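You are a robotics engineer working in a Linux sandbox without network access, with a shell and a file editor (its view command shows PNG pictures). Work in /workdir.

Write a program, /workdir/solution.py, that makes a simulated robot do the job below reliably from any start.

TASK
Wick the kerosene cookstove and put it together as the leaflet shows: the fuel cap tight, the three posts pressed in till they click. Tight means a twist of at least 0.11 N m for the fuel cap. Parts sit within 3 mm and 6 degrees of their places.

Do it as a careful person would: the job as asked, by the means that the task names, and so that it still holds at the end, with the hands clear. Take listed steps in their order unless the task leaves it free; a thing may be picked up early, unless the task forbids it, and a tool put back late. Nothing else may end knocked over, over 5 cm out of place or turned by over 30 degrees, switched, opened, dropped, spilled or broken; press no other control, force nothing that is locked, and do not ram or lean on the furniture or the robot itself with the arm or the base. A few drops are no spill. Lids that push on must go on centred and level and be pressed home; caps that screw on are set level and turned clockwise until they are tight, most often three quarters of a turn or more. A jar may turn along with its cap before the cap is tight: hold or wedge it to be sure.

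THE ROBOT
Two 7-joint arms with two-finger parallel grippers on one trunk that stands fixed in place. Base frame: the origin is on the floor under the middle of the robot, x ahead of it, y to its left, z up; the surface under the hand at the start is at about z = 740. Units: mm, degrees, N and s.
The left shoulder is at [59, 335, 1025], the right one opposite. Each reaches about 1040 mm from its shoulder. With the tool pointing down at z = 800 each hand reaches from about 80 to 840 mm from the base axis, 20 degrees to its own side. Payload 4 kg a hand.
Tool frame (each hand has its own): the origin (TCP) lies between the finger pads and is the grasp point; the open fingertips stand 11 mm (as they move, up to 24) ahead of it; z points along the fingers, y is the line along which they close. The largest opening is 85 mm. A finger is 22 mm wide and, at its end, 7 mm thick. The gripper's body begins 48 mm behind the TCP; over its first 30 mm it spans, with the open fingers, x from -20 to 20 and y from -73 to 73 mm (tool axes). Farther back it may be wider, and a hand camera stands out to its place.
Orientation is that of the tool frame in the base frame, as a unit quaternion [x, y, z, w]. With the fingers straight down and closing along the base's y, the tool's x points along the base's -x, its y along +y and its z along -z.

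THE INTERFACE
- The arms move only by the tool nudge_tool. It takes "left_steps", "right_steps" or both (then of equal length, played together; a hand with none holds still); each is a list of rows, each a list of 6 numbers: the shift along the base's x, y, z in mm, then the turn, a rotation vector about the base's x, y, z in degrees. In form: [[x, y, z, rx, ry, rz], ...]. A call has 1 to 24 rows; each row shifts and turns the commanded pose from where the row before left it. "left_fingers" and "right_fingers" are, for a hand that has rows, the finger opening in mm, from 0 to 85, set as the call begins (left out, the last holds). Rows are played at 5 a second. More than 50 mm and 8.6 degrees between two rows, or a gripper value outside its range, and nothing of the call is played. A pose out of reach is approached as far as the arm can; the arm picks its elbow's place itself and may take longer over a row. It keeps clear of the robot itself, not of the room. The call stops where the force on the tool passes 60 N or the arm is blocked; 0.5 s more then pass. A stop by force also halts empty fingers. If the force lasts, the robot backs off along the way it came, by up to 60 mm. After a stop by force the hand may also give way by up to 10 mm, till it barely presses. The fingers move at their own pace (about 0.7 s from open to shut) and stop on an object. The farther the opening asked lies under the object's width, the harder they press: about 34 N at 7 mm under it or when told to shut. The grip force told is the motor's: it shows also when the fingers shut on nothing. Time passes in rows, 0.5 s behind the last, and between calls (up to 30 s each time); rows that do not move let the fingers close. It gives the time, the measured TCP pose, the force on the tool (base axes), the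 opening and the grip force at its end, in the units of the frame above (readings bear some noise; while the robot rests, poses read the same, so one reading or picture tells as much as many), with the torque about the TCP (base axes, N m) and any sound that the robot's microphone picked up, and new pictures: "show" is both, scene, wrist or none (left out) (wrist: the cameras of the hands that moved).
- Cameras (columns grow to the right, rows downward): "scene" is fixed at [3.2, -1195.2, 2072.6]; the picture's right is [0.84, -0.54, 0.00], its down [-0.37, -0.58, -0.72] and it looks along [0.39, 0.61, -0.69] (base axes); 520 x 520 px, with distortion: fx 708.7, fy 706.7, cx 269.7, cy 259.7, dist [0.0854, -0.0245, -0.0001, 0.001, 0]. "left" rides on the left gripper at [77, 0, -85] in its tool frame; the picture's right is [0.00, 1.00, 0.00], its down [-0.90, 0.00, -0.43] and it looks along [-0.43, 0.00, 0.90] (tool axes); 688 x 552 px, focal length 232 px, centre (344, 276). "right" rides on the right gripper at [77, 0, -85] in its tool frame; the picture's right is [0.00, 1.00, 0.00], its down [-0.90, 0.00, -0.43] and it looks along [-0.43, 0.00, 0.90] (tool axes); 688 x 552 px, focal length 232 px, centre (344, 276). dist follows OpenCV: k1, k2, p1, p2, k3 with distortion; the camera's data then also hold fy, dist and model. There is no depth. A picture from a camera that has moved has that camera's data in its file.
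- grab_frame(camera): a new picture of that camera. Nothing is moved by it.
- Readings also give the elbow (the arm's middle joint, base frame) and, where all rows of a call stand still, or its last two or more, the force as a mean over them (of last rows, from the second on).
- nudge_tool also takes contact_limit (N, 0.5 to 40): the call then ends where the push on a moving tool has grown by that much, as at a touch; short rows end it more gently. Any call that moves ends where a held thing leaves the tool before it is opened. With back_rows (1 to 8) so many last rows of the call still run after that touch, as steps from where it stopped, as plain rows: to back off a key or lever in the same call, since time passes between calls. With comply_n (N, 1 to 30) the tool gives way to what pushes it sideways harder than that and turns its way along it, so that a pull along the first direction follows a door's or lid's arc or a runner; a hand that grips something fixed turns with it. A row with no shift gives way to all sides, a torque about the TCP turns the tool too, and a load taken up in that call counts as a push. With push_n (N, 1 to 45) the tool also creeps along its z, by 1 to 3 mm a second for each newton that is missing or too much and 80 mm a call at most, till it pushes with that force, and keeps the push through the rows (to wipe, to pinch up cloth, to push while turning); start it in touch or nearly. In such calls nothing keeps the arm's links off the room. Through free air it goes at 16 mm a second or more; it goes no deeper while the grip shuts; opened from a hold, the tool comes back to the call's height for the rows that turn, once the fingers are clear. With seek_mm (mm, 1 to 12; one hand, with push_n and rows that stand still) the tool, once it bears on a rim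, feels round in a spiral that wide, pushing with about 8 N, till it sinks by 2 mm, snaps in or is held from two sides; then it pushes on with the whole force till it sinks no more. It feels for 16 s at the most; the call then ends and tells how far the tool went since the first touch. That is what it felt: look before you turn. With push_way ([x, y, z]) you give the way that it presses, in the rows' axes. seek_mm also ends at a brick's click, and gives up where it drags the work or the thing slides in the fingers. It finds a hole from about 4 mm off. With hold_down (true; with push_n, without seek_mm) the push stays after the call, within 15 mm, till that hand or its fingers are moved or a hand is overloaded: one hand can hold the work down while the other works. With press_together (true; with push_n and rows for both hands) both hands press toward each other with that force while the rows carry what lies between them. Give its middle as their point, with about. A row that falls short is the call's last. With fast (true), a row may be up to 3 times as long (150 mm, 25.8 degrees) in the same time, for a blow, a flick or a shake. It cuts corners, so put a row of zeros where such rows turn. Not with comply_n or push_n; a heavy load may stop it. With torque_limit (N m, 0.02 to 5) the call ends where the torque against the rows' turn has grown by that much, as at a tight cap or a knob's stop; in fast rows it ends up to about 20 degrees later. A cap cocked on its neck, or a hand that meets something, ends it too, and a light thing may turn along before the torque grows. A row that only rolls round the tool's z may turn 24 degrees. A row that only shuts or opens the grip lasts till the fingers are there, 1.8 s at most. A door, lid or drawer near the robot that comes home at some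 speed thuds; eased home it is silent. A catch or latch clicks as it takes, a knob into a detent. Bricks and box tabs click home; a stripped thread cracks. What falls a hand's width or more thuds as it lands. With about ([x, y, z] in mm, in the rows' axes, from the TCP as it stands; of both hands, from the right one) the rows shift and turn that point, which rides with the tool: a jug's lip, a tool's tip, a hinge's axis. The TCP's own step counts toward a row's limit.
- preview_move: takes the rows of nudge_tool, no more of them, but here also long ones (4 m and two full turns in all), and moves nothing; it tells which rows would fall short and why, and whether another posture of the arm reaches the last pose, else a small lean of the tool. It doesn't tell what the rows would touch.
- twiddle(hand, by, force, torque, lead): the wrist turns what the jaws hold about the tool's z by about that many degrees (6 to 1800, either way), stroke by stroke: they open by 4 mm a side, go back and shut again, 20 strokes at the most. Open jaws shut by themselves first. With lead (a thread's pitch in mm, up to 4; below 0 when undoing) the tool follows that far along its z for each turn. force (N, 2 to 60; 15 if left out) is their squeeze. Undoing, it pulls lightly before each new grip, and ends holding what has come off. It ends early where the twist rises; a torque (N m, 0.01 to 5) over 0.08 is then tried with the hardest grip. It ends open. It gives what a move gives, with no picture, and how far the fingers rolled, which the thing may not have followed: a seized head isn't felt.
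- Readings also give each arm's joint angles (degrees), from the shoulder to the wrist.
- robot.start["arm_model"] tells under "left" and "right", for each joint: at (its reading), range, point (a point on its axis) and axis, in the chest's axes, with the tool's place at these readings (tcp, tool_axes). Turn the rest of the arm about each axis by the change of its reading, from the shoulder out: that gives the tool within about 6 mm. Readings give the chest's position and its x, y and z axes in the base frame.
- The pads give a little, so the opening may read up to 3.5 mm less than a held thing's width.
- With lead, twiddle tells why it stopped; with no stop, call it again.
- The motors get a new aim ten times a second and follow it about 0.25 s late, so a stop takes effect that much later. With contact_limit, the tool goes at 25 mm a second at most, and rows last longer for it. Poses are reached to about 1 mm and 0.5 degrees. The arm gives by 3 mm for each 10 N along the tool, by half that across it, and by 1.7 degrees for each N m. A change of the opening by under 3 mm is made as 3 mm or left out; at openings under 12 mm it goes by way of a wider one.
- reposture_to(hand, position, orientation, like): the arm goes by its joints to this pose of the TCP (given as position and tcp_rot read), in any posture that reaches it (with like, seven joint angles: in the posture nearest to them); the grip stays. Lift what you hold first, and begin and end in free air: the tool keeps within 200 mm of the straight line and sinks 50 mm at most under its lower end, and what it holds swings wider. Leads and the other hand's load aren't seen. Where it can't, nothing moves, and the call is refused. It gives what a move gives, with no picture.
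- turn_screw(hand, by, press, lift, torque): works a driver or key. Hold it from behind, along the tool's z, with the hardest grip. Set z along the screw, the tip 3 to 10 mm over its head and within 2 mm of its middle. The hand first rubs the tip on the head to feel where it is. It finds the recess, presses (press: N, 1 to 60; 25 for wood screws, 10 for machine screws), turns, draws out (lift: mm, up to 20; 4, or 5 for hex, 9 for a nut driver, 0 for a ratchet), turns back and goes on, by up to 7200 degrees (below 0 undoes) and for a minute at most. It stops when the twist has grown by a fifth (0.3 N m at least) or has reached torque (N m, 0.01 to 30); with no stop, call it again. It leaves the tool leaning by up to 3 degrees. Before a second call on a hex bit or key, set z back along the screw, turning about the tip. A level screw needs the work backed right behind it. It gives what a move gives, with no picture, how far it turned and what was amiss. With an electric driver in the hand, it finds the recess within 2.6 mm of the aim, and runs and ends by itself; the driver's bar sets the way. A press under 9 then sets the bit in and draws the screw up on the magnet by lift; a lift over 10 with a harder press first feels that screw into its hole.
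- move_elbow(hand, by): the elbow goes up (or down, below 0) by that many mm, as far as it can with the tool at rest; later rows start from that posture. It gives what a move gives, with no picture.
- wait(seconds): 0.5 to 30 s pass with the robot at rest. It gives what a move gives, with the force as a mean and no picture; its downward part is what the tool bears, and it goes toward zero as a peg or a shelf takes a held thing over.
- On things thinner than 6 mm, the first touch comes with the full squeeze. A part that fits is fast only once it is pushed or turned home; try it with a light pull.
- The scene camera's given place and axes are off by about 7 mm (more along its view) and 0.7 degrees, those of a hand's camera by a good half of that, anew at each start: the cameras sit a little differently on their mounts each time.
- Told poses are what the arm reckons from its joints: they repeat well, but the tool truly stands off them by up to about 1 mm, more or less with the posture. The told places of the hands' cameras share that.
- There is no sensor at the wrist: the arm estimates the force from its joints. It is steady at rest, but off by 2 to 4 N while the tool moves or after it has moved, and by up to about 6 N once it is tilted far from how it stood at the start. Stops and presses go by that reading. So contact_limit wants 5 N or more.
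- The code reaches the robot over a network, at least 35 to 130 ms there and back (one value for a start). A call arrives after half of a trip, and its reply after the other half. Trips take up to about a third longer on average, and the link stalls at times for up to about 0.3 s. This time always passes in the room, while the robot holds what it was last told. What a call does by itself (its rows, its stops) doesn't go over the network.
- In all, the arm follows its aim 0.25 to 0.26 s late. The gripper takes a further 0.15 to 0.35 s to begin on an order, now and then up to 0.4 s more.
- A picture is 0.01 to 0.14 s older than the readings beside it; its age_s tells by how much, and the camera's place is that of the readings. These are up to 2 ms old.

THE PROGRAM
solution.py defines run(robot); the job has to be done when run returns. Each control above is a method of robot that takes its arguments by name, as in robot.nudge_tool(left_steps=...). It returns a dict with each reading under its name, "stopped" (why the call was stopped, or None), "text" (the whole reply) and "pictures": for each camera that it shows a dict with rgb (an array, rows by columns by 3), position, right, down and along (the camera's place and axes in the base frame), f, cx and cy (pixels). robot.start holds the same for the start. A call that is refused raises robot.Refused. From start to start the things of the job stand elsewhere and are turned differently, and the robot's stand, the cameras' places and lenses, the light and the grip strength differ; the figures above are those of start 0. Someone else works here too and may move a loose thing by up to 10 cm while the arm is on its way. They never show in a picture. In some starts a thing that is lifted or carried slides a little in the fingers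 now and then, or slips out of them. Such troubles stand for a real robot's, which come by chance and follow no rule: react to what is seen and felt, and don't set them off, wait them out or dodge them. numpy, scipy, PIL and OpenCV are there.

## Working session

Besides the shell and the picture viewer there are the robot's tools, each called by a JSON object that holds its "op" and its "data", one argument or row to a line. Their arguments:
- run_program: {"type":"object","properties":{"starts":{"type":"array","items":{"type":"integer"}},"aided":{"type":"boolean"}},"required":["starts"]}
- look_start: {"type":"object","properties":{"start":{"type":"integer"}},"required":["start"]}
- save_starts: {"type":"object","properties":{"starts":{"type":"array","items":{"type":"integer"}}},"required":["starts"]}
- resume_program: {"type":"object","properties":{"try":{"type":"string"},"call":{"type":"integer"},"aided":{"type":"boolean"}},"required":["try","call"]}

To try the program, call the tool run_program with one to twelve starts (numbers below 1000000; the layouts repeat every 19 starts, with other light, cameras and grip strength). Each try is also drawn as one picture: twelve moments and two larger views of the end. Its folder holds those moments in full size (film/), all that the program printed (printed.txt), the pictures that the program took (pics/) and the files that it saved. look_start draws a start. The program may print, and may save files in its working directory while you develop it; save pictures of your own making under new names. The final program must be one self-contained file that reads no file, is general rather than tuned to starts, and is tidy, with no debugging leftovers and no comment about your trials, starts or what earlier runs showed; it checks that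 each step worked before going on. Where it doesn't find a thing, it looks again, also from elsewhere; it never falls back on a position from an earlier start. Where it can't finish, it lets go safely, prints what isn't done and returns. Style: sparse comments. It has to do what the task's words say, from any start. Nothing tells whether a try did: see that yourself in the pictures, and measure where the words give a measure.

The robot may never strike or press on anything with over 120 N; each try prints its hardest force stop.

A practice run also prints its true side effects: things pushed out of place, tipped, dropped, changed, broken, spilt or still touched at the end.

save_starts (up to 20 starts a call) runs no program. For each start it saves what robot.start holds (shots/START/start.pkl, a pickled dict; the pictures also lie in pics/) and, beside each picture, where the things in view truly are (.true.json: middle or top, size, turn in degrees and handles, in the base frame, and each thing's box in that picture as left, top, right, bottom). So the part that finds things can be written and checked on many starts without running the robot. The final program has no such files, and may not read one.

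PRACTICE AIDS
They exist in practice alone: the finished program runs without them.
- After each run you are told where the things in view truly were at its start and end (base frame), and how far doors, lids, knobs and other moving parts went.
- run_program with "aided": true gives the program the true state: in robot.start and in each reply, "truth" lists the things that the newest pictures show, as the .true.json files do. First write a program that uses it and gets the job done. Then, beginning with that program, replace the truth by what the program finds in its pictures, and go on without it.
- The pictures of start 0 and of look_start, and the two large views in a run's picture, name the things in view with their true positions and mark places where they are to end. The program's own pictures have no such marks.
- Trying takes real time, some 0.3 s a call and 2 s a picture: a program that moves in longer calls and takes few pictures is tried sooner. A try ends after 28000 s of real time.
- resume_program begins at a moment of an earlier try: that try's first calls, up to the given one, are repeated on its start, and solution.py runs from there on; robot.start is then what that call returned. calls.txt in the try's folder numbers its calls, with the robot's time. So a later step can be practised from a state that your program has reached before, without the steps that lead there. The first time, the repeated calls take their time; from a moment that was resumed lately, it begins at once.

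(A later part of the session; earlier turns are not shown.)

```bash
cd /workdir && wc -l src/*.py && cat src/a_geom.py src/b_*.py
```

```text
  280 src/a_geom.py
  200 src/b_view.py
  204 src/c_find.py
  206 src/d_arm.py
  192 src/e_bench.py
  179 src/f_plan.py
  467 src/g_job.py
   17 src/h_run.py
   40 src/z_dev.py
 1785 total
"""Wicks and assembles the kerosene cookstove in the leaflet's order. Units: mm, degrees, N."""
from collections import namedtuple
from contextlib import suppress
from functools import lru_cache
from itertools import groupby

import cv2
import numpy as np
from scipy.ndimage import gaussian_filter1d
from scipy.spatial import cKDTree
from scipy.spatial.transform import Rotation

X, Y, UP = np.eye(3)
SIDES = ("left", "right")


class Trouble(Exception):
    """A step did not come off."""


class Slipped(Trouble):
    """A part has left the fingers."""

    def __init__(self, message, shape, place):
        super().__init__(message)
        self.shape, self.place = shape, place


class Hopeless(Exception):
    """Trying again would not help."""


# ---------------------------------------------------------------- geometry

def norm(v):
    return np.sqrt(np.square(v).sum(-1))


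def cross(a, b):
    return np.array([a[1] * b[2] - a[2] * b[1], a[2] * b[0] - a[0] * b[2], a[0] * b[1] - a[1] * b[0]])


def unit(v):
    v = np.asarray(v, float)
    return v / (norm(v)[..., None] + 1e-12)


def turn(degrees):
    return cv2.Rodrigues(np.radians(np.asarray(degrees, float)))[0]


def rotvec(R):
    return np.degrees(Rotation.from_matrix(R).as_rotvec())


def polar(radius, degrees, z=0.0):
    a = np.radians(degrees)
    return np.stack(np.broadcast_arrays(radius * np.cos(a), radius * np.sin(a), z), -1)


def bearing(v):
    return np.degrees(np.arctan2(v[1], v[0]))


def angle(a, b):
    return np.degrees(np.arccos(np.clip(unit(a) @ unit(b), -1, 1)))


def grid(low, high, cell):
    return np.stack(np.meshgrid(*(np.arange(a, b + 1e-6, cell) for a, b in zip(low, high)), indexing="ij"), -1)


def tool_axes(heading, tilt):
    """Fingers down, leaning by tilt toward heading, with the camera on the upper side."""
    return turn(UP * heading) @ turn(-Y * tilt) @ np.diag([1.0, -1.0, -1.0])


class Pose:
    def __init__(self, p=(0, 0, 0), R=np.eye(3)):
        self.p, self.R = np.array(p, float), R

    def __call__(self, points):
        return np.asarray(points, float) @ self.R.T + self.p

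    def __matmul__(self, other):
        return Pose(self(other.p), self.R @ other.R)

    def __add__(self, shift):
        return Pose(self.p + shift, self.R)

    def __sub__(self, shift):
        return Pose(self.p - shift, self.R)

    @property
    def inv(self):
        return Pose(-self.p @ self.R, self.R.T)

    @property
    def axis(self):
        return self.R[:, 2]

    @property
    def tilt(self):
        return angle(self.axis, UP)

    def turned(self, rotation, about):
        Q = turn(rotation)
        return Pose(about + Q @ (self.p - about), Q @ self.R)

    def toward(self, other, share):
        Q = turn(share * rotvec(other.R @ self.R.T))
        return Pose(self.p + share * (other.p - self.p), Q @ self.R)


def spin(degrees):
    return Pose(R=turn(UP * degrees))


def along(foot, axis):
    """A pose with its origin at foot and its z along axis."""
    hinge = cross(UP, axis)
    return Pose(foot, turn(angle(axis, UP) * (unit(hinge) if norm(hinge) > 1e-6 else X)))


# ---------------------------------------------------------------- the hand

def tip_reach(opening):
    """How far the fingertips stand ahead of the TCP."""
    return np.sqrt(57.15 ** 2 - (opening / 2 - 4.9) ** 2) - 33.1


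def hand_boxes(opening):
    """The hand as boxes (x0, x1, y0, y1, z0, z1) in the tool frame, fingers first."""
    g, tip = opening / 2, tip_reach(opening)
    finger = [(-11, 11, g, g + 7.5, tip - 38, tip), (-7.5, 7.5, g, g + 13.5, tip - 44, tip - 6.5),
              (-14, 14, g + 1, g + 15, tip - 44, tip - 37)]
    levels = np.linspace(tip - 42, -66 - 0.5 * g, 4)
    inner, outer = np.array([0.85, 0.5, 0.15]) * g, np.linspace(g + 30, 63 + 0.22 * g, 4)
    for k in range(3):
        half = 16 + 2 * k
        finger.append((-half, half, inner[k], max(outer[k:k + 2]), levels[k + 1], levels[k]))
    boxes = [b for x0, x1, y0, y1, z0, z1 in finger
             for b in ((x0, x1, y0, y1, z0, z1), (x0, x1, -y1, -y0, z0, z1))]
    return np.array(boxes + [(-16, 16, -30, 30, -100, -50), (-20, 20, -68, 68, -98, -64),
                             (-58, 40, -40, 40, -145, -82), (40, 104, -20, 20, -128, -76),
                             (-46, 84, -50, 50, -168, -138), (-47, 47, -47, 47, -350, -145)], float)


def box_corners(box):
    return np.stack(np.meshgrid(box[:2], box[2:4], box[4:]), -1).reshape(-1, 3)


@lru_cache
def hand_points(opening):
    return np.concatenate([box_corners(box) for box in hand_boxes(opening)])


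# ---------------------------------------------------------------- the parts

def circle(radius, z, centre=(0, 0, 0)):
    a = np.linspace(0, 360, int(np.clip(radius * 1.6, 14, 64)), endpoint=False)
    return polar(radius, a, z) + centre, polar(1, a + 90)


def line(a, b, spacing=4.0):
    a, b = np.array(a, float), np.array(b, float)
    n = int(np.clip(norm(b - a) / spacing, 3, 16))
    return a + np.outer((np.arange(n) + 0.5) / n, b - a), np.tile(unit(b - a), (n, 1))


def joined(edges):
    return tuple(np.concatenate(column) for column in zip(*edges))


class Shape:
    """A body turned about z from a profile of (radius, z) corners, plus any other edges and bulk."""

    def __init__(self, name, profile, rims=None, edges=(), bulk=()):
        self.name = name
        profile = np.array(profile, float)
        self.faces = list(zip(profile[:-1], profile[1:]))
        self.edges = joined([circle(r, z) for r, z in (profile if rims is None else rims) if r] + list(edges))
        skin = list(bulk)
        for a, b in self.faces:
            for r, z in np.linspace(a, b, int(norm(b - a) / 5) + 2):
                skin.append(polar(r, np.linspace(0, 360, int(r * 1.2) + 4, endpoint=False), z))
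        self.skin = np.concatenate(skin)
        self.radius, self.height = profile[:, 0].max(), self.skin[:, 2].max()
        self.middle = UP * self.height / 2

    def outline(self, eye):
        """Points and tangents of the edges that show from eye, all in the shape's own frame."""
        edges = [self.edges]
        for (r0, z0), (r1, z1) in self.faces:
            if r0 == r1 and z1 - z0 > 9 and norm(eye[:2]) > 1.15 * r0:
                half = np.degrees(np.arccos(r0 / norm(eye[:2])))
                edges += [line(polar(r0, a, z0), polar(r0, a, z1)) for a in bearing(eye) + np.array([half, -half])]
        points, tangents = joined(edges)
        seen = ~self.hides(points, eye)
        return points[seen], tangents[seen]

    def hides(self, points, eye):
        d = eye - points
        near = 1.0 / norm(d)
        hidden = np.zeros(len(points), bool)
        (x, y, z), (dx, dy, dz) = points.T, d.T
        with np.errstate(all="ignore"):
            for (r0, z0), (r1, z1) in self.faces:
                if z0 == z1:
                    t = (z0 - z) / dz
                    r = np.hypot(x + t * dx, y + t * dy)
                    hidden |= (t > near) & (t < 1) & (r > min(r0, r1)) & (r < max(r0, r1))
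                    continue
                k = (r1 - r0) / (z1 - z0)
                r = r0 + k * (z - z0)
                a = dx * dx + dy * dy - (k * dz) ** 2
                b = x * dx + y * dy - r * k * dz
                root = np.sqrt(b * b - a * (x * x + y * y - r * r))
                for t in ((-b - root) / a, (-b + root) / a):
                    hidden |= (t > near) & (t < 1) & (np.abs(z + t * dz - (z0 + z1) / 2) < abs(z1 - z0) / 2)
        return hidden


TABLE_Z, BOARD_Z = 740.0, 752.0
# The stove's frame: its origin lies on the board under the burner, the filler neck toward -x.
TUBES = polar(36, np.arange(8) * 45, 95)
SOCKETS = polar(83, np.arange(3) * 120, 78.3)
NECK = np.array([-90, 0, 85.0])
TANK_TOP, PLATE_TOP, POST_SHOULDER = 60.0, 90.0, 124.0
LUGS = (60, 180, 300)


def pegs(tops, radius):
    return [polar(radius, np.arange(0, 360, 30), -d) + top for top in tops for d in range(0, 20, 4)]


def lug_edges():
    corners = [(38, -3.5, 24), (96, -3.5, 24), (96, 3.5, 24), (38, 3.5, 24), (38, -3.5, 24)]
    return [line(*spin(a)([p, q]), 7) for a in LUGS for p, q in zip(corners, corners[1:])]


def lug_bulk():
    return [spin(a)(grid((38, -3.5, 3), (96, 3.5, 24), 3.5).reshape(-1, 3)) for a in LUGS]


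STOVE = Shape("stove", [(112, 8), (112, 50), (104, 60), (43, 60), (43, 87), (62.2, 87), (62.2, 90.2), (56, 90.2),
                        (53, 95), (50, 95), (48, 90), (26, 90), (21.1, 99.4), (0, 99.4)],
              rims=[(62.2, 90.2), (21.1, 99.4)],
              edges=[circle(r, 0, c) for c in SOCKETS for r in (5.9, 9.5)] + [circle(11.1, 0, NECK)],
              bulk=pegs(SOCKETS, 9.5) + pegs([NECK], 11) + pegs(TUBES, 6.5)
              + [polar(np.arange(60, 125, 4), -60, 74), *pegs([polar(122, -60, 88)], 10)])
CAP = Shape("fuel cap", [(0, 15), (11.5, 15), (11.5, 0), (14.7, 0), (14.7, 18), (0, 18)],
            rims=[(11.5, 0), (14.7, 0), (14.7, 18)])
WICK = Shape("wick", [(0, 0), (3, 0), (4, 2.5), (4, 55.5), (3, 58), (0, 58)], rims=[(3.4, 0.5), (3.4, 57.5)])
NARROW = Shape("narrow flame sleeve", [(26.3, 0), (26.3, 70)])
SPREADER = Shape("flame spreader", [(0, 0), (22, 0), (25, 7), (29.6, 7), (29.6, 9), (7, 9), (7, 25), (0, 25)],
                 rims=[(22, 0), (29.6, 8.6), (7, 25)])
WIDE = Shape("wide flame sleeve", [(44.5, 0), (44.5, 82)])
CASING = Shape("burner casing", [(56.4, 0), (56.4, 94.3)])
POST = Shape("stove post", [(0, 0), (3.3, 0), (4.5, 3), (4.5, 17), (6.5, 17), (6.5, 124), (3.5, 124), (3.5, 131),
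                            (1.8, 136), (0, 136)], rims=[(3.5, 0.5), (6.5, 17), (6.5, 124), (2, 135.5)])
DISC = [(65, 0), (98.5, 0), (98.5, 4), (65, 4), (65, 0)], [(65, 2.3), (98.5, 4)]
BARE_RING = Shape("pot ring without its lugs", *DISC)
RING = Shape("pot ring", *DISC, lug_edges() + [circle(4.8, 4, c) for c in SOCKETS * (1, 1, 0)], lug_bulk())
REVERSIBLE = (WICK, NARROW, WIDE, CASING)
HOLDERS = {WICK: Shape("wick holder", [(14, 0), (14, 23), (5.5, 23)]),
           POST: Shape("post holder", [(14, 0), (14, 16), (6, 16)])}
BOARD_HALF, BOARD_AHEAD = np.array([160, 400.0]), 5.0
BOARD_CORNERS = np.c_[BOARD_HALF * [(1, 1), (-1, 1), (-1, -1), (1, -1), (1, 1)], np.zeros(5)]
# The board's bulk takes in the leaflet that leans behind it and the walls beside and behind it.
BOARD = Shape("board", [(1, 0)], edges=[line(a, b) for a, b in zip(BOARD_CORNERS, BOARD_CORNERS[1:])], rims=[],
              bulk=[np.linspace(a, b, 260) for a, b in zip(BOARD_CORNERS, BOARD_CORNERS[1:])]
              + [np.linspace((164, y, -12), (290, y, 260), 30) for y in np.linspace(-212, 212, 44)]
              + [grid(low, high, 25).reshape(-1, 3) for low, high in (((-600, 605, 0), (365, 605, 750)),
                                                                      ((365, -700, 0), (365, 605, 500)))])
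STANDS = {WICK: Shape("wick in its holder", [(14, 0), (14, 23), (4, 23), (4, 56), (0, 58)],
                      rims=[(14, 0), (14, 23), (3.6, 57.5)]),
          POST: Shape("post in its holder",
                      [(14, 0), (14, 16), (6.5, 16), (6.5, 124), (3.5, 124), (3.5, 133), (0, 136)],
                      rims=[(14, 0), (14, 16), (6.5, 124), (3, 134)])}


# ---------------------------------------------------------------- pictures

def recent(method):
    """A property that is kept for the few objects that were asked last."""
    return property(lru_cache(5)(method))


class View:
    """One picture. A hand camera's view has the tool's pose, and a mount that calibration corrects."""

    def __init__(self, picture, arm=None):
        self.rgb, self.arm = picture["rgb"], arm
        self.focal = np.array([picture["f"], picture.get("fy", picture["f"])])
        self.centre = np.array([picture["cx"], picture["cy"]])
        self.dist = picture.get("dist")
        self.told = Pose(picture["position"], np.c_[picture["right"], picture["down"], picture["along"]])
        self.tool, self.opening = (arm.pose, arm.opening) if arm else (None, None)
        self.screens = []

    @property
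    def camera(self):
        return self.tool @ self.arm.mount if self.arm else self.told

    def pixels(self, q):
        """Where points given in the camera's frame show."""
        xy = q[..., :2] / np.maximum(q[..., 2:], 1.0)
        if self.dist is not None:
            r2 = np.minimum((xy ** 2).sum(-1, keepdims=True), 1.0)
            xy = xy * (1 + self.dist[0] * r2 + self.dist[1] * r2 ** 2)
        return xy * self.focal + self.centre

    def project(self, points):
        return self.pixels(self.camera.inv(points))

    def shows(self, point):
        """Whether the point is in plain sight, from not too far aside."""
        return sample(self.free, self.project(point[None]))[0] > 0.5 and angle(self.camera.p - point, UP) < 45

    @recent
    def image(self):
        return cv2.GaussianBlur(self.rgb.astype(np.float32), (0, 0), 0.6)

    @recent
    def tones(self):
        """Log red and log blue over green, and log brightness."""
        red, green, blue = np.log(cv2.GaussianBlur(self.rgb.astype(np.float32), (0, 0), 0.9) + 6).transpose(2, 0, 1)
        return np.dstack([red - green, blue - green, (red + green + blue) / 3])

    @recent
    def marks(self):
        """How red each pixel is, and how much paler than its surroundings, from 0 to 1."""
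        red, blue, light = self.tones.transpose(2, 0, 1)
        pale = cv2.morphologyEx(light.copy(), cv2.MORPH_TOPHAT, np.ones((15, 15), np.uint8))
        return np.clip(np.dstack([(red + 0.7 * np.minimum(blue, 0) - 0.35) / 0.35, (pale - 0.15) / 0.35]), 0, 1)

    @recent
    def free(self):
        """1 where the own gripper is not in the way."""
        mask = np.ones(self.rgb.shape[:2], np.uint8)
        mask[:2] = mask[-2:] = mask[:, :2] = mask[:, -2:] = 0
        if self.arm:
            for box in hand_boxes(self.opening)[:14]:
                corners = self.pixels(self.arm.mount.inv(box_corners(box)))
                cv2.fillConvexPoly(mask, cv2.convexHull(np.rint(corners).astype(np.int32)), 0)
        return cv2.erode(mask, np.ones((3, 3), np.uint8)).astype(np.float32)


def sample(image, uv):
    """The image at any array of pixel places; 0 outside it."""
    flat = np.clip(uv, -9, 2000).reshape(-1, 2).astype(np.float32)
    rows = -(-max(len(flat), 1) // 1024)
    places = np.resize(flat, (rows, 1024, 2)) if len(flat) else np.zeros((1, 1, 2), np.float32)
    values = cv2.remap(image, places, None, cv2.INTER_LINEAR)
    return values.reshape((-1,) + image.shape[2:])[:len(flat)].reshape(uv.shape[:-1] + image.shape[2:])


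# ---------------------------------------------------------------- fitting shapes to edges

Match = namedtuple("Match", "points normals found weights")


class Fit(namedtuple("Fit", "pose support count")):
    @property
    def evidence(self):
        """Edges found count for the pose, edges missed against it."""
        return (self.support - 0.3) * self.count


def match_edges(view, shape, seen, reach):
    """Looks for the picture's edge across each point of the shape's outline; seen is its pose to the camera."""
    points, tangents = shape.outline(seen.inv.p)
    q = seen(points)
    uv = view.pixels(q)
    keep = (q[:, 2] > 20) & (sample(view.free, uv) > 0.99)
    for other, pose in view.screens:
        if other is not shape:
            to_other = pose.inv @ view.camera
            keep &= ~other.hides(to_other(q), to_other.p)
    points, uv = points[keep], uv[keep]
    run = unit(view.pixels(seen(points + 0.5 * tangents[keep])) - uv)
    normals = run[:, ::-1] * (1, -1)
    steps = np.arange(-np.ceil(2 * reach) - 6, np.ceil(2 * reach) + 7) / 2
    spots = uv[:, None] + normals[:, None] * steps[:, None]
    strip = sum(sample(view.image, spots + k * run[:, None]) for k in (-1, 0, 1)) / 3
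    # Smoothing merges the two sides of a thin rim into one edge.
    slope = gaussian_filter1d(norm(strip[:, 2:] - strip[:, :-2]), 1.5, axis=1, mode="nearest")[:, 4:-4]
    level = gaussian_filter1d(strip.mean(-1), 2, axis=1)[:, 6:-6] + 25
    before, at, after = slope[:, :-2], slope[:, 1:-1], slope[:, 2:]
    contrast = np.clip((at - 1.8) / level / 0.085, 0, None)
    strength = np.where((at >= before) & (at > after), contrast / np.sqrt(1 + contrast ** 2), 0)
    strength *= sample(view.free, spots[:, 6:-6]) > 0.5
    steps = steps[6:-6]
    best = np.arange(len(uv)), np.argmax(strength * np.exp(-0.5 * (steps / reach) ** 2), 1)
    bend = np.minimum(before[best] - 2 * at[best] + after[best], -1e-6)
    offset = steps[best[1]] + np.clip(0.25 * (before[best] - after[best]) / bend, -0.25, 0.25)
    return Match(points, normals, uv + normals * offset[:, None], strength[best])


def misses(view, match, seen):
    return ((view.pixels(seen(match.points)) - match.found) * match.normals).sum(1)


def solve(layout, spreads, reaches):
    """Finds the parameters for which the (view, shape, pose to camera) terms of layout lie on edges."""
    spreads = np.array(spreads, float)
    x = np.zeros(len(spreads))
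    for reach in reaches:
        matches = [match_edges(*term, reach) for term in layout(x)]
        weights = np.concatenate([m.weights for m in matches])

        def residuals(at):
            return np.concatenate([misses(view, m, seen) for (view, _, seen), m in zip(layout(at), matches)])

        r = residuals(x)
        J = np.stack([(residuals(x + 0.05 * e) - r) / 0.05 for e in np.eye(len(x))], 1)
        step = np.zeros(len(x))
        for scale in (0.7 * reach, 0.4 * reach, 0.3 * reach):
            w = weights / (1 + ((r + J @ step) / scale) ** 2) ** 2 / max(1.0, 0.4 * reach) ** 2
            step = -np.linalg.solve(J.T @ (J * w[:, None]) + np.diag(spreads ** -2), J.T @ (w * r) + x / spreads ** 2)
        x = x + step
    return x


def support(shape, pose, views):
    """The share of the visible outline that lies on edges, and how many of its points are visible."""
    hits = []
    for view in views:
        seen = view.camera.inv @ pose
        match = match_edges(view, shape, seen, 1.5)
        hits.append(match.weights * np.exp(-0.5 * (misses(view, match, seen) / 0.8) ** 2))
    hits = np.concatenate(hits)
    return hits.sum() / (len(hits) + 5), len(hits)


def fit(shape, pose, views, spreads, reaches=(6, 4, 3, 2, 1.5), axes=np.eye(3), about=None):
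    """Refines a pose; spreads are the shifts along and the turns about the axes that it may take."""
    spreads = np.array(spreads, float)
    loose = spreads > 0
    about = pose(shape.middle) if about is None else about
    cameras = [view.camera.inv for view in views]

    def posed(x):
        change = np.zeros(6)
        change[loose] = x
        return pose.turned(axes @ change[3:], about) + axes @ change[:3]

    def layout(x):
        now = posed(x)
        return [(view, shape, camera @ now) for view, camera in zip(views, cameras)]

    best = posed(solve(layout, spreads[loose], reaches))
    return Fit(best, *support(shape, best, views))


def best_fit(shape, poses, views, *arguments, **options):
    return max((fit(shape, pose, views, *arguments, **options) for pose in poses), key=lambda found: found.evidence)


def calibrate(arm, stove, views):
    """Corrects the camera's mount from several views of the stove. Gives the stove's pose."""
    shifts = grid((-12, -12, 0), (12, 12, 0), 6).reshape(-1, 3)
    seems = [best_fit(STOVE, [stove + s for s in shifts], [view], (6, 6, 6, 0, 0, 0), (4, 3, 2, 1.5)).pose.p - stove.p
             for view in views]
    effects = [np.c_[-view.camera.R, X, Y] for view in views]
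    rough = np.linalg.lstsq(np.concatenate(effects), np.concatenate(seems), rcond=None)[0]

    def unpack(x):
        return (arm.mount @ Pose(rough[:3] + x[:3], turn(x[3:6])),
                stove @ spin(x[8]) + (*(rough[3:] + x[6:8]), 0))

    def layout(x):
        mount, place = unpack(x)
        return [(view, STOVE, ((view.tool + shift) @ mount).inv @ place)
                for view, shift in zip(views, x[9:].reshape(-1, 3))]

    spreads = [5] * 3 + [0.5] * 3 + [5] * 3 + [0.15] * 3 * len(views)
    arm.mount, stove = unpack(solve(layout, spreads, (3, 2.5, 2, 1.5, 1.5)))
    return stove
```

```bash
cd /workdir && cat src/c_find.py src/d_arm.py
```

```text
# ---------------------------------------------------------------- finding things

def spot_stove(views):
    """The tank's rough middle: a ring of deep green round something that is not green."""
    cell = 5
    places = grid((250, -550, BOARD_Z + TANK_TOP), (1050, 550, BOARD_Z + TANK_TOP), cell)[:, :, 0]
    radius = norm(grid((-160, -160), (160, 160), cell))
    zones = [((radius > a) & (radius < b)).astype(np.float32) for a, b in ((72, 106), (-1, 45), (135, 160))]
    score = 0
    for view in views:
        uv = view.project(places)
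        seen, tones = sample(view.free, uv), sample(view.tones, uv)
        green = -tones[..., 0] - 2 * np.maximum(tones[..., 1] - 0.05, 0)
        if seen.any():
            green = np.clip((green - np.median(green[seen > 0.5]) - 0.12) / 0.2, 0, 1) * seen
            ring, middle, around = (cv2.filter2D(green, -1, zone / zone.sum()) for zone in zones)
            score = score + (ring - 0.5 * middle - around) / len(views)
    best = np.unravel_index(np.argmax(score), score.shape)
    return places[best] - UP * TANK_TOP, score[best]


def fit_stove(middle, views):
    """The stove's pose near middle, turned whichever way fits best."""
    tries = [Pose(middle) @ spin(yaw) for yaw in range(0, 360, 15)]
    return best_fit(STOVE, tries, views, (9, 9, 6, 0, 0, 9), (7, 5, 3, 2, 1.5))


# The tilts at which a part may come to rest, and the points at which its colour leaves a mark.
RESTS = {CAP: (0, 30, 90, 150, 180), WICK: (0, 90), NARROW: (0, 16, 90), SPREADER: (0, 25, 145), WIDE: (0, 12, 90),
         CASING: (0, 10, 90), POST: (0, 90, 80, 100), RING: (0, 180), STANDS[WICK]: (0,), STANDS[POST]: (0,)}
MARKS = {CAP: (0, polar(10, np.arange(0, 360, 45), 9)), WICK: (1, np.outer(np.arange(5, 56, 7), UP)),
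         STANDS[WICK]: (1, np.outer(np.arange(33, 56, 5), UP))}


class EdgeMap:
    """The edges and marks of several views laid on level planes; they agree on the plane where they truly lie."""
    CELL, RISE = 2.5, 5.0

    def __init__(self, views, low, high, top=BOARD_Z + POST.height):
        self.views, self.places = views, grid((*low, 0), (*high, 0), self.CELL)[:, :, 0].astype(np.float32)
        heights = np.arange(TABLE_Z, top + self.RISE, self.RISE)
        self.levels = np.zeros((len(heights), 5, *self.places.shape[:2]), np.float32)
        for view in views:
            for layers, z in zip(self.levels, heights):
                layers += self.laid(view, z)
        for layers in self.levels:
            layers[:4] = [cv2.GaussianBlur(layer / (layers[4] + 0.02), (0, 0), 0.7) for layer in layers[:4]]

    def laid(self, view, z):
        """Weighted layers: the cosine and sine of twice the edges' angle by their strength, the marks, and 1."""
        to_camera, size = view.camera.inv, self.places.shape[1::-1]
        plane = np.c_[to_camera.R[:, 1::-1] * self.CELL, to_camera(self.places[0, 0] + UP * z)]
        warp = np.vstack([plane[:2] * view.focal[:, None] + np.outer(view.centre, plane[2]), plane[2]])
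        tones, marks, free = (cv2.warpPerspective(image, warp, size, flags=cv2.WARP_INVERSE_MAP | cv2.INTER_LINEAR)
                              for image in (view.tones, view.marks, view.free))
        gx, gy = (cv2.Sobel(tones, -1, *order, ksize=1) for order in ((0, 1), (1, 0)))
        xx, yy, xy = (cv2.transform(a * b, np.ones((1, 3))) for a, b in ((gx, gx), (gy, gy), (gx, gy)))
        ray = self.places + np.float32(UP * z - view.camera.p)
        steep = ray[..., 2] ** 2 / np.einsum("ijk,ijk->ij", ray, ray)
        weight = cv2.erode(free, None) * steep ** 2 * (ray @ np.float32(view.camera.axis) > 0)
        energy = xx + yy + 0.02
        return weight * np.array([(xx - yy) / energy, 2 * xy / energy, *marks.transpose(2, 0, 1), np.ones_like(xx)])

    def gather(self, points, mixes):
        """For each cell, the sum over the points shifted there of the layers, mixed as each point asks."""
        total = np.zeros(self.places.shape[:2], np.float32)
        rows, columns = total.shape
        cells = np.rint((points - UP * TABLE_Z) / (self.CELL, self.CELL, self.RISE)).astype(int)
        for (i, j, k), mix in zip(cells, mixes.tolist()):
            source = np.s_[max(i, 0):rows + min(i, 0), max(j, 0):columns + min(j, 0)]
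            target = np.s_[max(-i, 0):rows - max(i, 0), max(-j, 0):columns - max(j, 0)]
            for share, layer in zip(mix, self.levels[np.clip(k, 0, len(self.levels) - 1)]):
                if share:
                    total[target] += share * layer[source]
        return total

    def score(self, shape, rest):
        """How well the shape fits at each cell; rest is its pose over the origin."""
        points, tangents = shape.outline(rest.inv(UP * 5000))
        every = np.linspace(0, len(points) - 1, min(len(points), 70)).astype(int)
        tx, ty, _ = (tangents[every] @ rest.R.T).T
        score = self.gather(rest(points[every]), np.c_[ty * ty - tx * tx, -2 * tx * ty] / (tx @ tx + ty @ ty + 4))
        if shape in MARKS:
            layer, points = MARKS[shape]
            mixes = np.tile(np.eye(4)[2 + layer] / len(points), (len(points), 1))
            score = (score + self.gather(rest(points), mixes)) / 2
        return score

    def peaks(self, shape, rests, allowed, count):
        """For each of the likeliest places of the shape, its likeliest poses there."""
        scores = np.array([np.float16(self.score(shape, rest)) for rest in rests])
        best = np.where(allowed, scores.max(0), -1)
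        for _ in range(count):
            if best.max() <= 0:
                return
            near = norm(self.places - self.places[np.unravel_index(np.argmax(best), best.shape)]) < 16
            local, places = scores[:, near], self.places[near]
            good = [k for k in np.argsort(-local.max(1)) if local[k].max() > 0.6 * local.max()]
            good.sort(key=lambda k: abs(rests[k].axis[2]) < 0.999)
            yield [rests[k] + places[np.argmax(local[k])] for k in good[:12]]
            best[near] = -1

    def likeliest(self, shape, rests, allowed, count):
        """Each of many rests at its best place; of these, the best that differ from each other."""
        rated, chosen = [], []
        for rest in rests:
            score = np.where(allowed, self.score(shape, rest), -1)
            cell = np.unravel_index(np.argmax(score), score.shape)
            rated.append((score[cell], rest + self.places[cell]))
        for _, pose in sorted(rated, key=lambda pair: -pair[0]):
            alike = (norm(pose(shape.middle) - other(shape.middle)) < 15 for other in chosen)
            if len(chosen) < count and sum(alike) < 3:
                chosen.append(pose)
        return chosen


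def on_floor(shape, R):
    """The pose in which the shape, turned by R, touches z = 0 with its middle over the origin."""
    return Pose(-(R @ shape.middle) * (1, 1, 0) - UP * (shape.skin @ R[2]).min(), R)


def resting(shape, floors):
    """The poses in which the shape may rest."""
    turns = []
    for tilt in RESTS[shape]:
        if tilt % 180:
            step = 8 if shape in HOLDERS else 15 if tilt == 90 else 40
            turns += [turn(polar(tilt, a)) for a in range(0, 180 if tilt == 90 and shape in REVERSIBLE else 360, step)]
        else:
            turns += [turn(X * tilt) @ turn(UP * a) for a in range(0, 120 if shape is RING else 1, 10)]
    return [on_floor(shape, R) + UP * floor
            for R in turns for floor in (floors if abs(R[2, 2]) % 1 < 1e-6 or R[2, 2] < 0 else floors[:1])]


def perching(shape, top):
    """The poses in which the shape may lie on other things or lean against them."""
    step, steepest = (7, 63) if shape is BARE_RING else (15, 90 if shape in REVERSIBLE else 180)
    rests = [on_floor(shape, turn(polar(tilt, a))) for tilt in range(0, steepest + 1, step)
             for a in np.linspace(0, 360, 1 + int(350 / step * np.sin(np.radians(tilt))), endpoint=False)]
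    return [rest + UP * z for rest in rests for z in np.arange(BOARD_Z, top, 10)]


def is_level(pose):
    """Whether a part stands on end or lies flat."""
    return abs(pose.axis[2]) > 0.99999 or abs(pose.axis[2]) < 1e-6


def fit_leaning(shape, pose, views, reaches=(4, 3, 2, 1.5, 1.5)):
    hinge = unit(cross(UP, pose.axis + 1e-6 * X))
    axes = np.c_[hinge, cross(pose.axis, hinge), pose.axis]
    return fit(shape, pose, views, (5, 3, 4, 8, 8, 6 * (shape is RING)), reaches, axes)


def refit(shape, pose, views):
    """Refines a resting pose: a level one stays level and keeps its height."""
    if not is_level(pose):
        return fit_leaning(shape, pose, views)
    return fit(shape, pose, views, (5, 5, 0, 0, 0, 6 * (shape is RING or 45 < pose.tilt < 135)), (4, 3, 2, 1.5, 1.5))


def is_plugged(mouth, views):
    """Whether a rod hides the dark hole at mouth."""
    spots = np.vstack([mouth, mouth + polar(10, np.arange(0, 360, 45))])
    light = np.array([sample(view.tones, view.project(spots))[:, 2] for view in views])
    dev('hole', np.round(np.median(light[:, 1:], 1) - light[:, 0], 2), quiet=True)
    return np.mean(np.median(light[:, 1:], 1) - light[:, 0]) < 0.65


def is_filled(holder, pose, views):
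    return is_plugged(pose(UP * holder.height), views)


def colour_fits(shape, pose, views):
    """Whether the shape's colour shows. A post is a mirror and has none of its own."""
    if shape is STANDS[POST]:
        return is_filled(HOLDERS[POST], pose, views)
    if shape not in MARKS:
        return True
    layer, points = MARKS[shape]
    return np.mean([sample(view.marks, view.project(pose(points)))[:, layer].mean() for view in views]) > 0.3


def fit_shaken(shape, pose, view, spreads, axes, about):
    """Fits a part that may have sunk and tilted about the first two axes."""
    tilts = {(a * spreads[3], b * spreads[4], 0) for a in (-1, 0, 1) for b in (-1, 0, 1)}
    starts = [pose.turned(axes @ tilt, about) - UP * sunk for tilt in tilts for sunk in (0, 4)]
    fits = [fit(shape, start, [view], spreads, reaches, axes, about)
            for start in starts for reaches in ((3, 2.5, 2, 1.5), (12, 9, 6, 4, 3, 2, 1.5))]

    def merit(found):
        change = norm(found.pose(shape.middle) - pose(shape.middle)) + angle(found.pose.axis, pose.axis)
        return found.support - 0.02 * change

    return max(fits, key=merit)


def nearest(views, point, count=4):
    """The views that show the point from closest by."""
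    def distance(view):
        return norm(view.camera.p - point) / max(sample(view.free, view.project(point[None]))[0], 0.01)

    return sorted(views, key=distance)[:count]


# ---------------------------------------------------------------- the arms

SHOULDER = np.array([60, -330, 1025.0])
UPPER_ARM, FOREARM, WRIST_TO_TCP = 420.8, 314.3, 309.4
MIRROR = {"left": np.array([1, -1.0, 1]), "right": np.ones(3)}
DOWN = tool_axes(0, 0)

# What a hand holds, with its pose in the tool frame.
Load = namedtuple("Load", "shape pose grasp")


def riding_points(opening, load):
    return np.concatenate([hand_points(opening)] + ([load.pose(load.shape.skin[::5])] if load else []))


def raised(tool, points, ceiling):
    """The tool, lifted as far as needed for the points that ride with it to be over the ceiling."""
    return tool + UP * max(0, ceiling - tool(points)[:, 2].min())


def wrapped(degrees):
    return (degrees + 180) % 360 - 180


def joint_angles(side, tool):
    """The posture with the elbow at its highest, or None out of reach."""
    p, x, z = np.array([tool.p, tool.R[:, 0], tool.axis]) * MIRROR[side]
    wrist = p - WRIST_TO_TCP * z - SHOULDER
    span = norm(wrist)
    if not 270 < span < 722:
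        return None
    aim = wrist / span
    cos = (UPPER_ARM ** 2 + span ** 2 - FOREARM ** 2) / (2 * UPPER_ARM * span)
    upper = aim * cos + unit(UP - aim * aim[2]) * np.sqrt(1 - cos ** 2)
    fore = (wrist - UPPER_ARM * upper) / FOREARM
    hinge, knuckle = unit(cross(UP, aim)), unit(cross(fore, z))

    def between(a, b, axis):
        return np.degrees(np.arctan2(cross(a, b) @ axis, a @ b))

    return np.array([bearing(aim), between(UP, upper, hinge), 0, between(upper, fore, hinge),
                     -between(hinge, knuckle, fore), between(fore, z, knuckle), -between(cross(z, knuckle), x, z)])


def strain(side, tool):
    """0 for an easy posture, about 1 near a limit or a singularity, infinite beyond."""
    q = joint_angles(side, tool)
    if q is None:
        return np.inf
    shares = np.clip([(65 - q[3]) / 38, (q[3] - 115) / 22, (45 - q[5]) / 27, (q[5] - 95) / 17,
                      (abs(q[4]) - 60) / 70, (abs(q[6]) - 70) / 85], 0, None)
    return np.inf if shares.max() > 1 else float(shares @ shares)


class Rig:
    """The robot with its newest readings."""

    def __init__(self, robot):
        self.robot, self.reading, self.sounds = robot, dict(robot.start), ""
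        self.arms = {side: Arm(self, side) for side in SIDES}

    def call(self, name, **arguments):
        try:
            reply = getattr(self.robot, name)(**arguments)
        except self.robot.Refused as refusal:
            raise Trouble(f"a call was refused ({refusal})") from refusal
        self.reading.update(reply)
        self.sounds += str(reply.get("heard", ""))
        return reply


class Arm:
    def __init__(self, rig, side):
        self.rig, self.side, self.load = rig, side, None
        self.shoulder = SHOULDER * MIRROR[side]
        self.aim = self.pose
        self.mount = self.pose.inv @ View(rig.reading["pictures"][side]).told

    def read(self, name):
        return np.array(self.rig.reading[f"{self.side}_{name}"], float)

    @property
    def pose(self):
        return Pose(self.read("position"), Rotation.from_quat(self.read("tcp_rot")).as_matrix())

    @property
    def opening(self):
        return float(self.read("opening"))

    def heading_to(self, point):
        return bearing(point - self.shoulder)

    def view(self):
        return View(self.rig.call("grab_frame", camera=self.side)["pictures"][self.side], self)

    def play(self, rows, fingers=None, **options):
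        """Tells whether the rows ran to their end, and keeps track of the commanded pose."""
        if fingers is not None:
            options[f"{self.side}_fingers"] = float(np.clip(fingers, 0, 85))
        rows = np.array(rows, float)
        for chunk in np.split(rows, range(24, len(rows), 24)):
            stopped = self.rig.call("nudge_tool", **{f"{self.side}_steps": chunk.tolist()}, **options)["stopped"]
            for row in chunk:
                self.aim = Pose(self.aim.p + row[:3], turn(row[3:]) @ self.aim.R)
            dev('aim', (self.pose.p - self.aim.p).round(1), rotvec(self.pose.R @ self.aim.R.T).round(1), quiet=True)
            if stopped or "push_n" in options:
                self.aim = self.pose
            elif chunk.any() and self.at(self.aim, 2.5, 2):
                self.aim = self.aim.toward(self.pose, 0.35)
            if self.load and self.opening < max(1.0, self.load.grasp.width - 5):
                shape, self.load = self.load.shape, None
                raise Slipped(f"the {shape.name} slipped out of the hand", shape, self.pose.p)
            if stopped:
                return False
        return True

    def grip(self, opening):
        return self.play([np.zeros(6)], opening)

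    def follow(self, *poses, stride=40, **options):
        """Moves in straight lines through the poses."""
        rows, last = [], self.aim
        for pose in poses:
            step = np.r_[pose.p - last.p, rotvec(pose.R @ last.R.T)]
            count = int(max(norm(step[:3]) / stride, norm(step[3:]) / 7.5)) + 1
            rows += [step / count] * count
            last = pose
        return self.play(rows, **options)

    def at(self, pose, distance, degrees):
        return norm(self.pose.p - pose.p) < distance and norm(rotvec(pose.R @ self.pose.R.T)) < degrees

    def settle(self, pose):
        for _ in range(2):
            if not self.at(pose, 0.8, 0.4):
                self.follow(pose)

    def arc(self, goal):
        """Poses on the straight way to goal, rolling the way round that the last joint allows."""
        def split(tool):
            swing = rotvec(along(tool.p, -tool.axis).R)
            return swing, bearing(turn(-swing) @ tool.R[:, 0])

        start, sign = self.pose, MIRROR[self.side][1]
        (swing0, roll0), (swing1, roll1) = split(start), split(goal)
        near0 = self.heading_to(start.p) + sign * self.read("joint angles")[6]
        near1 = self.heading_to(goal.p) + sign * joint_angles(self.side, goal)[6]
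        roll0, roll1 = near0 + wrapped(roll0 - near0), near1 + wrapped(roll1 - near1)
        count = int(max(norm(goal.p - start.p) / 38, np.hypot(norm(swing1 - swing0), roll1 - roll0) / 7)) + 1
        return [Pose(start.p + s * (goal.p - start.p),
                     turn(swing0 + s * (swing1 - swing0)) @ turn(UP * (roll0 + s * (roll1 - roll0))) @ DOWN)
                for s in np.arange(1, count + 1) / count]

    def raise_elbow(self):
        q = joint_angles(self.side, self.pose)
        if q is not None and SHOULDER[2] + UPPER_ARM * np.cos(np.radians(q[1])) > self.read("elbow")[2] + 12:
            self.rig.call("move_elbow", hand=self.side, by=300)

    def aloft(self, tool, ceiling):
        """The pose, lifted over the ceiling and leaning outward as far as it takes to be in reach there."""
        hinge, riding = unit(cross(tool.p - self.shoulder, UP)), riding_points(self.opening, self.load)
        for lean in range(0, 61, 4):
            pose = raised(tool.turned(hinge * lean, tool.p), riding, ceiling)
            q = joint_angles(self.side, pose)
            if q is not None and q[3] > 27:
                return pose
        raise Trouble("a pose is out of reach")

    def glide(self, goal, ceiling, fingers=None):
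        """Goes to goal without sinking under the ceiling. Tells whether it got there, in the planned posture."""
        self.follow(*(self.aloft(pose, ceiling) for pose in self.arc(goal)), fingers=fingers)
        self.raise_elbow()
        if not self.at(goal, 8, 3):
            self.follow(goal)
        astray = np.abs(self.read("joint angles") - joint_angles(self.side, goal))[[3, 5, 6]].max() > 70
        return self.at(goal, 8, 3) and not astray

    @property
    def is_backward(self):
        """An arm that is turned back to front would run into its first joint's end."""
        q = self.read("joint angles")
        return abs(q[0]) > (70 if q[1] < 0 else 110)

    def unwind(self, ceiling):
        """Swings the elbow out and draws the hand in: raising the elbow there turns the first joint forward."""
        drop = self.read("elbow")[2] - SHOULDER[2] - 330
        if self.is_backward and drop > 10:
            self.rig.call("move_elbow", hand=self.side, by=-float(drop))
        home = self.aloft(Pose(self.shoulder + (210, 0, 100), DOWN), ceiling)
        if not self.glide(home, ceiling):
            with suppress(Trouble):
                self.rig.call("reposture_to", hand=self.side, position=home.p.tolist(),
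                              orientation=Rotation.from_matrix(home.R).as_quat().tolist(),
                              like=joint_angles(self.side, home).tolist())
            self.aim = self.pose

    def fly(self, goal, ceiling, fingers=None):
        """Goes to the pose over goal."""
        goal = self.aloft(goal, ceiling)
        if self.is_backward or not self.glide(goal, ceiling, fingers):
            self.unwind(ceiling)
            self.glide(goal, ceiling, fingers)
        if not self.at(goal, 8, 3):
            raise Trouble(f"the {self.side} arm did not get where it should")
```

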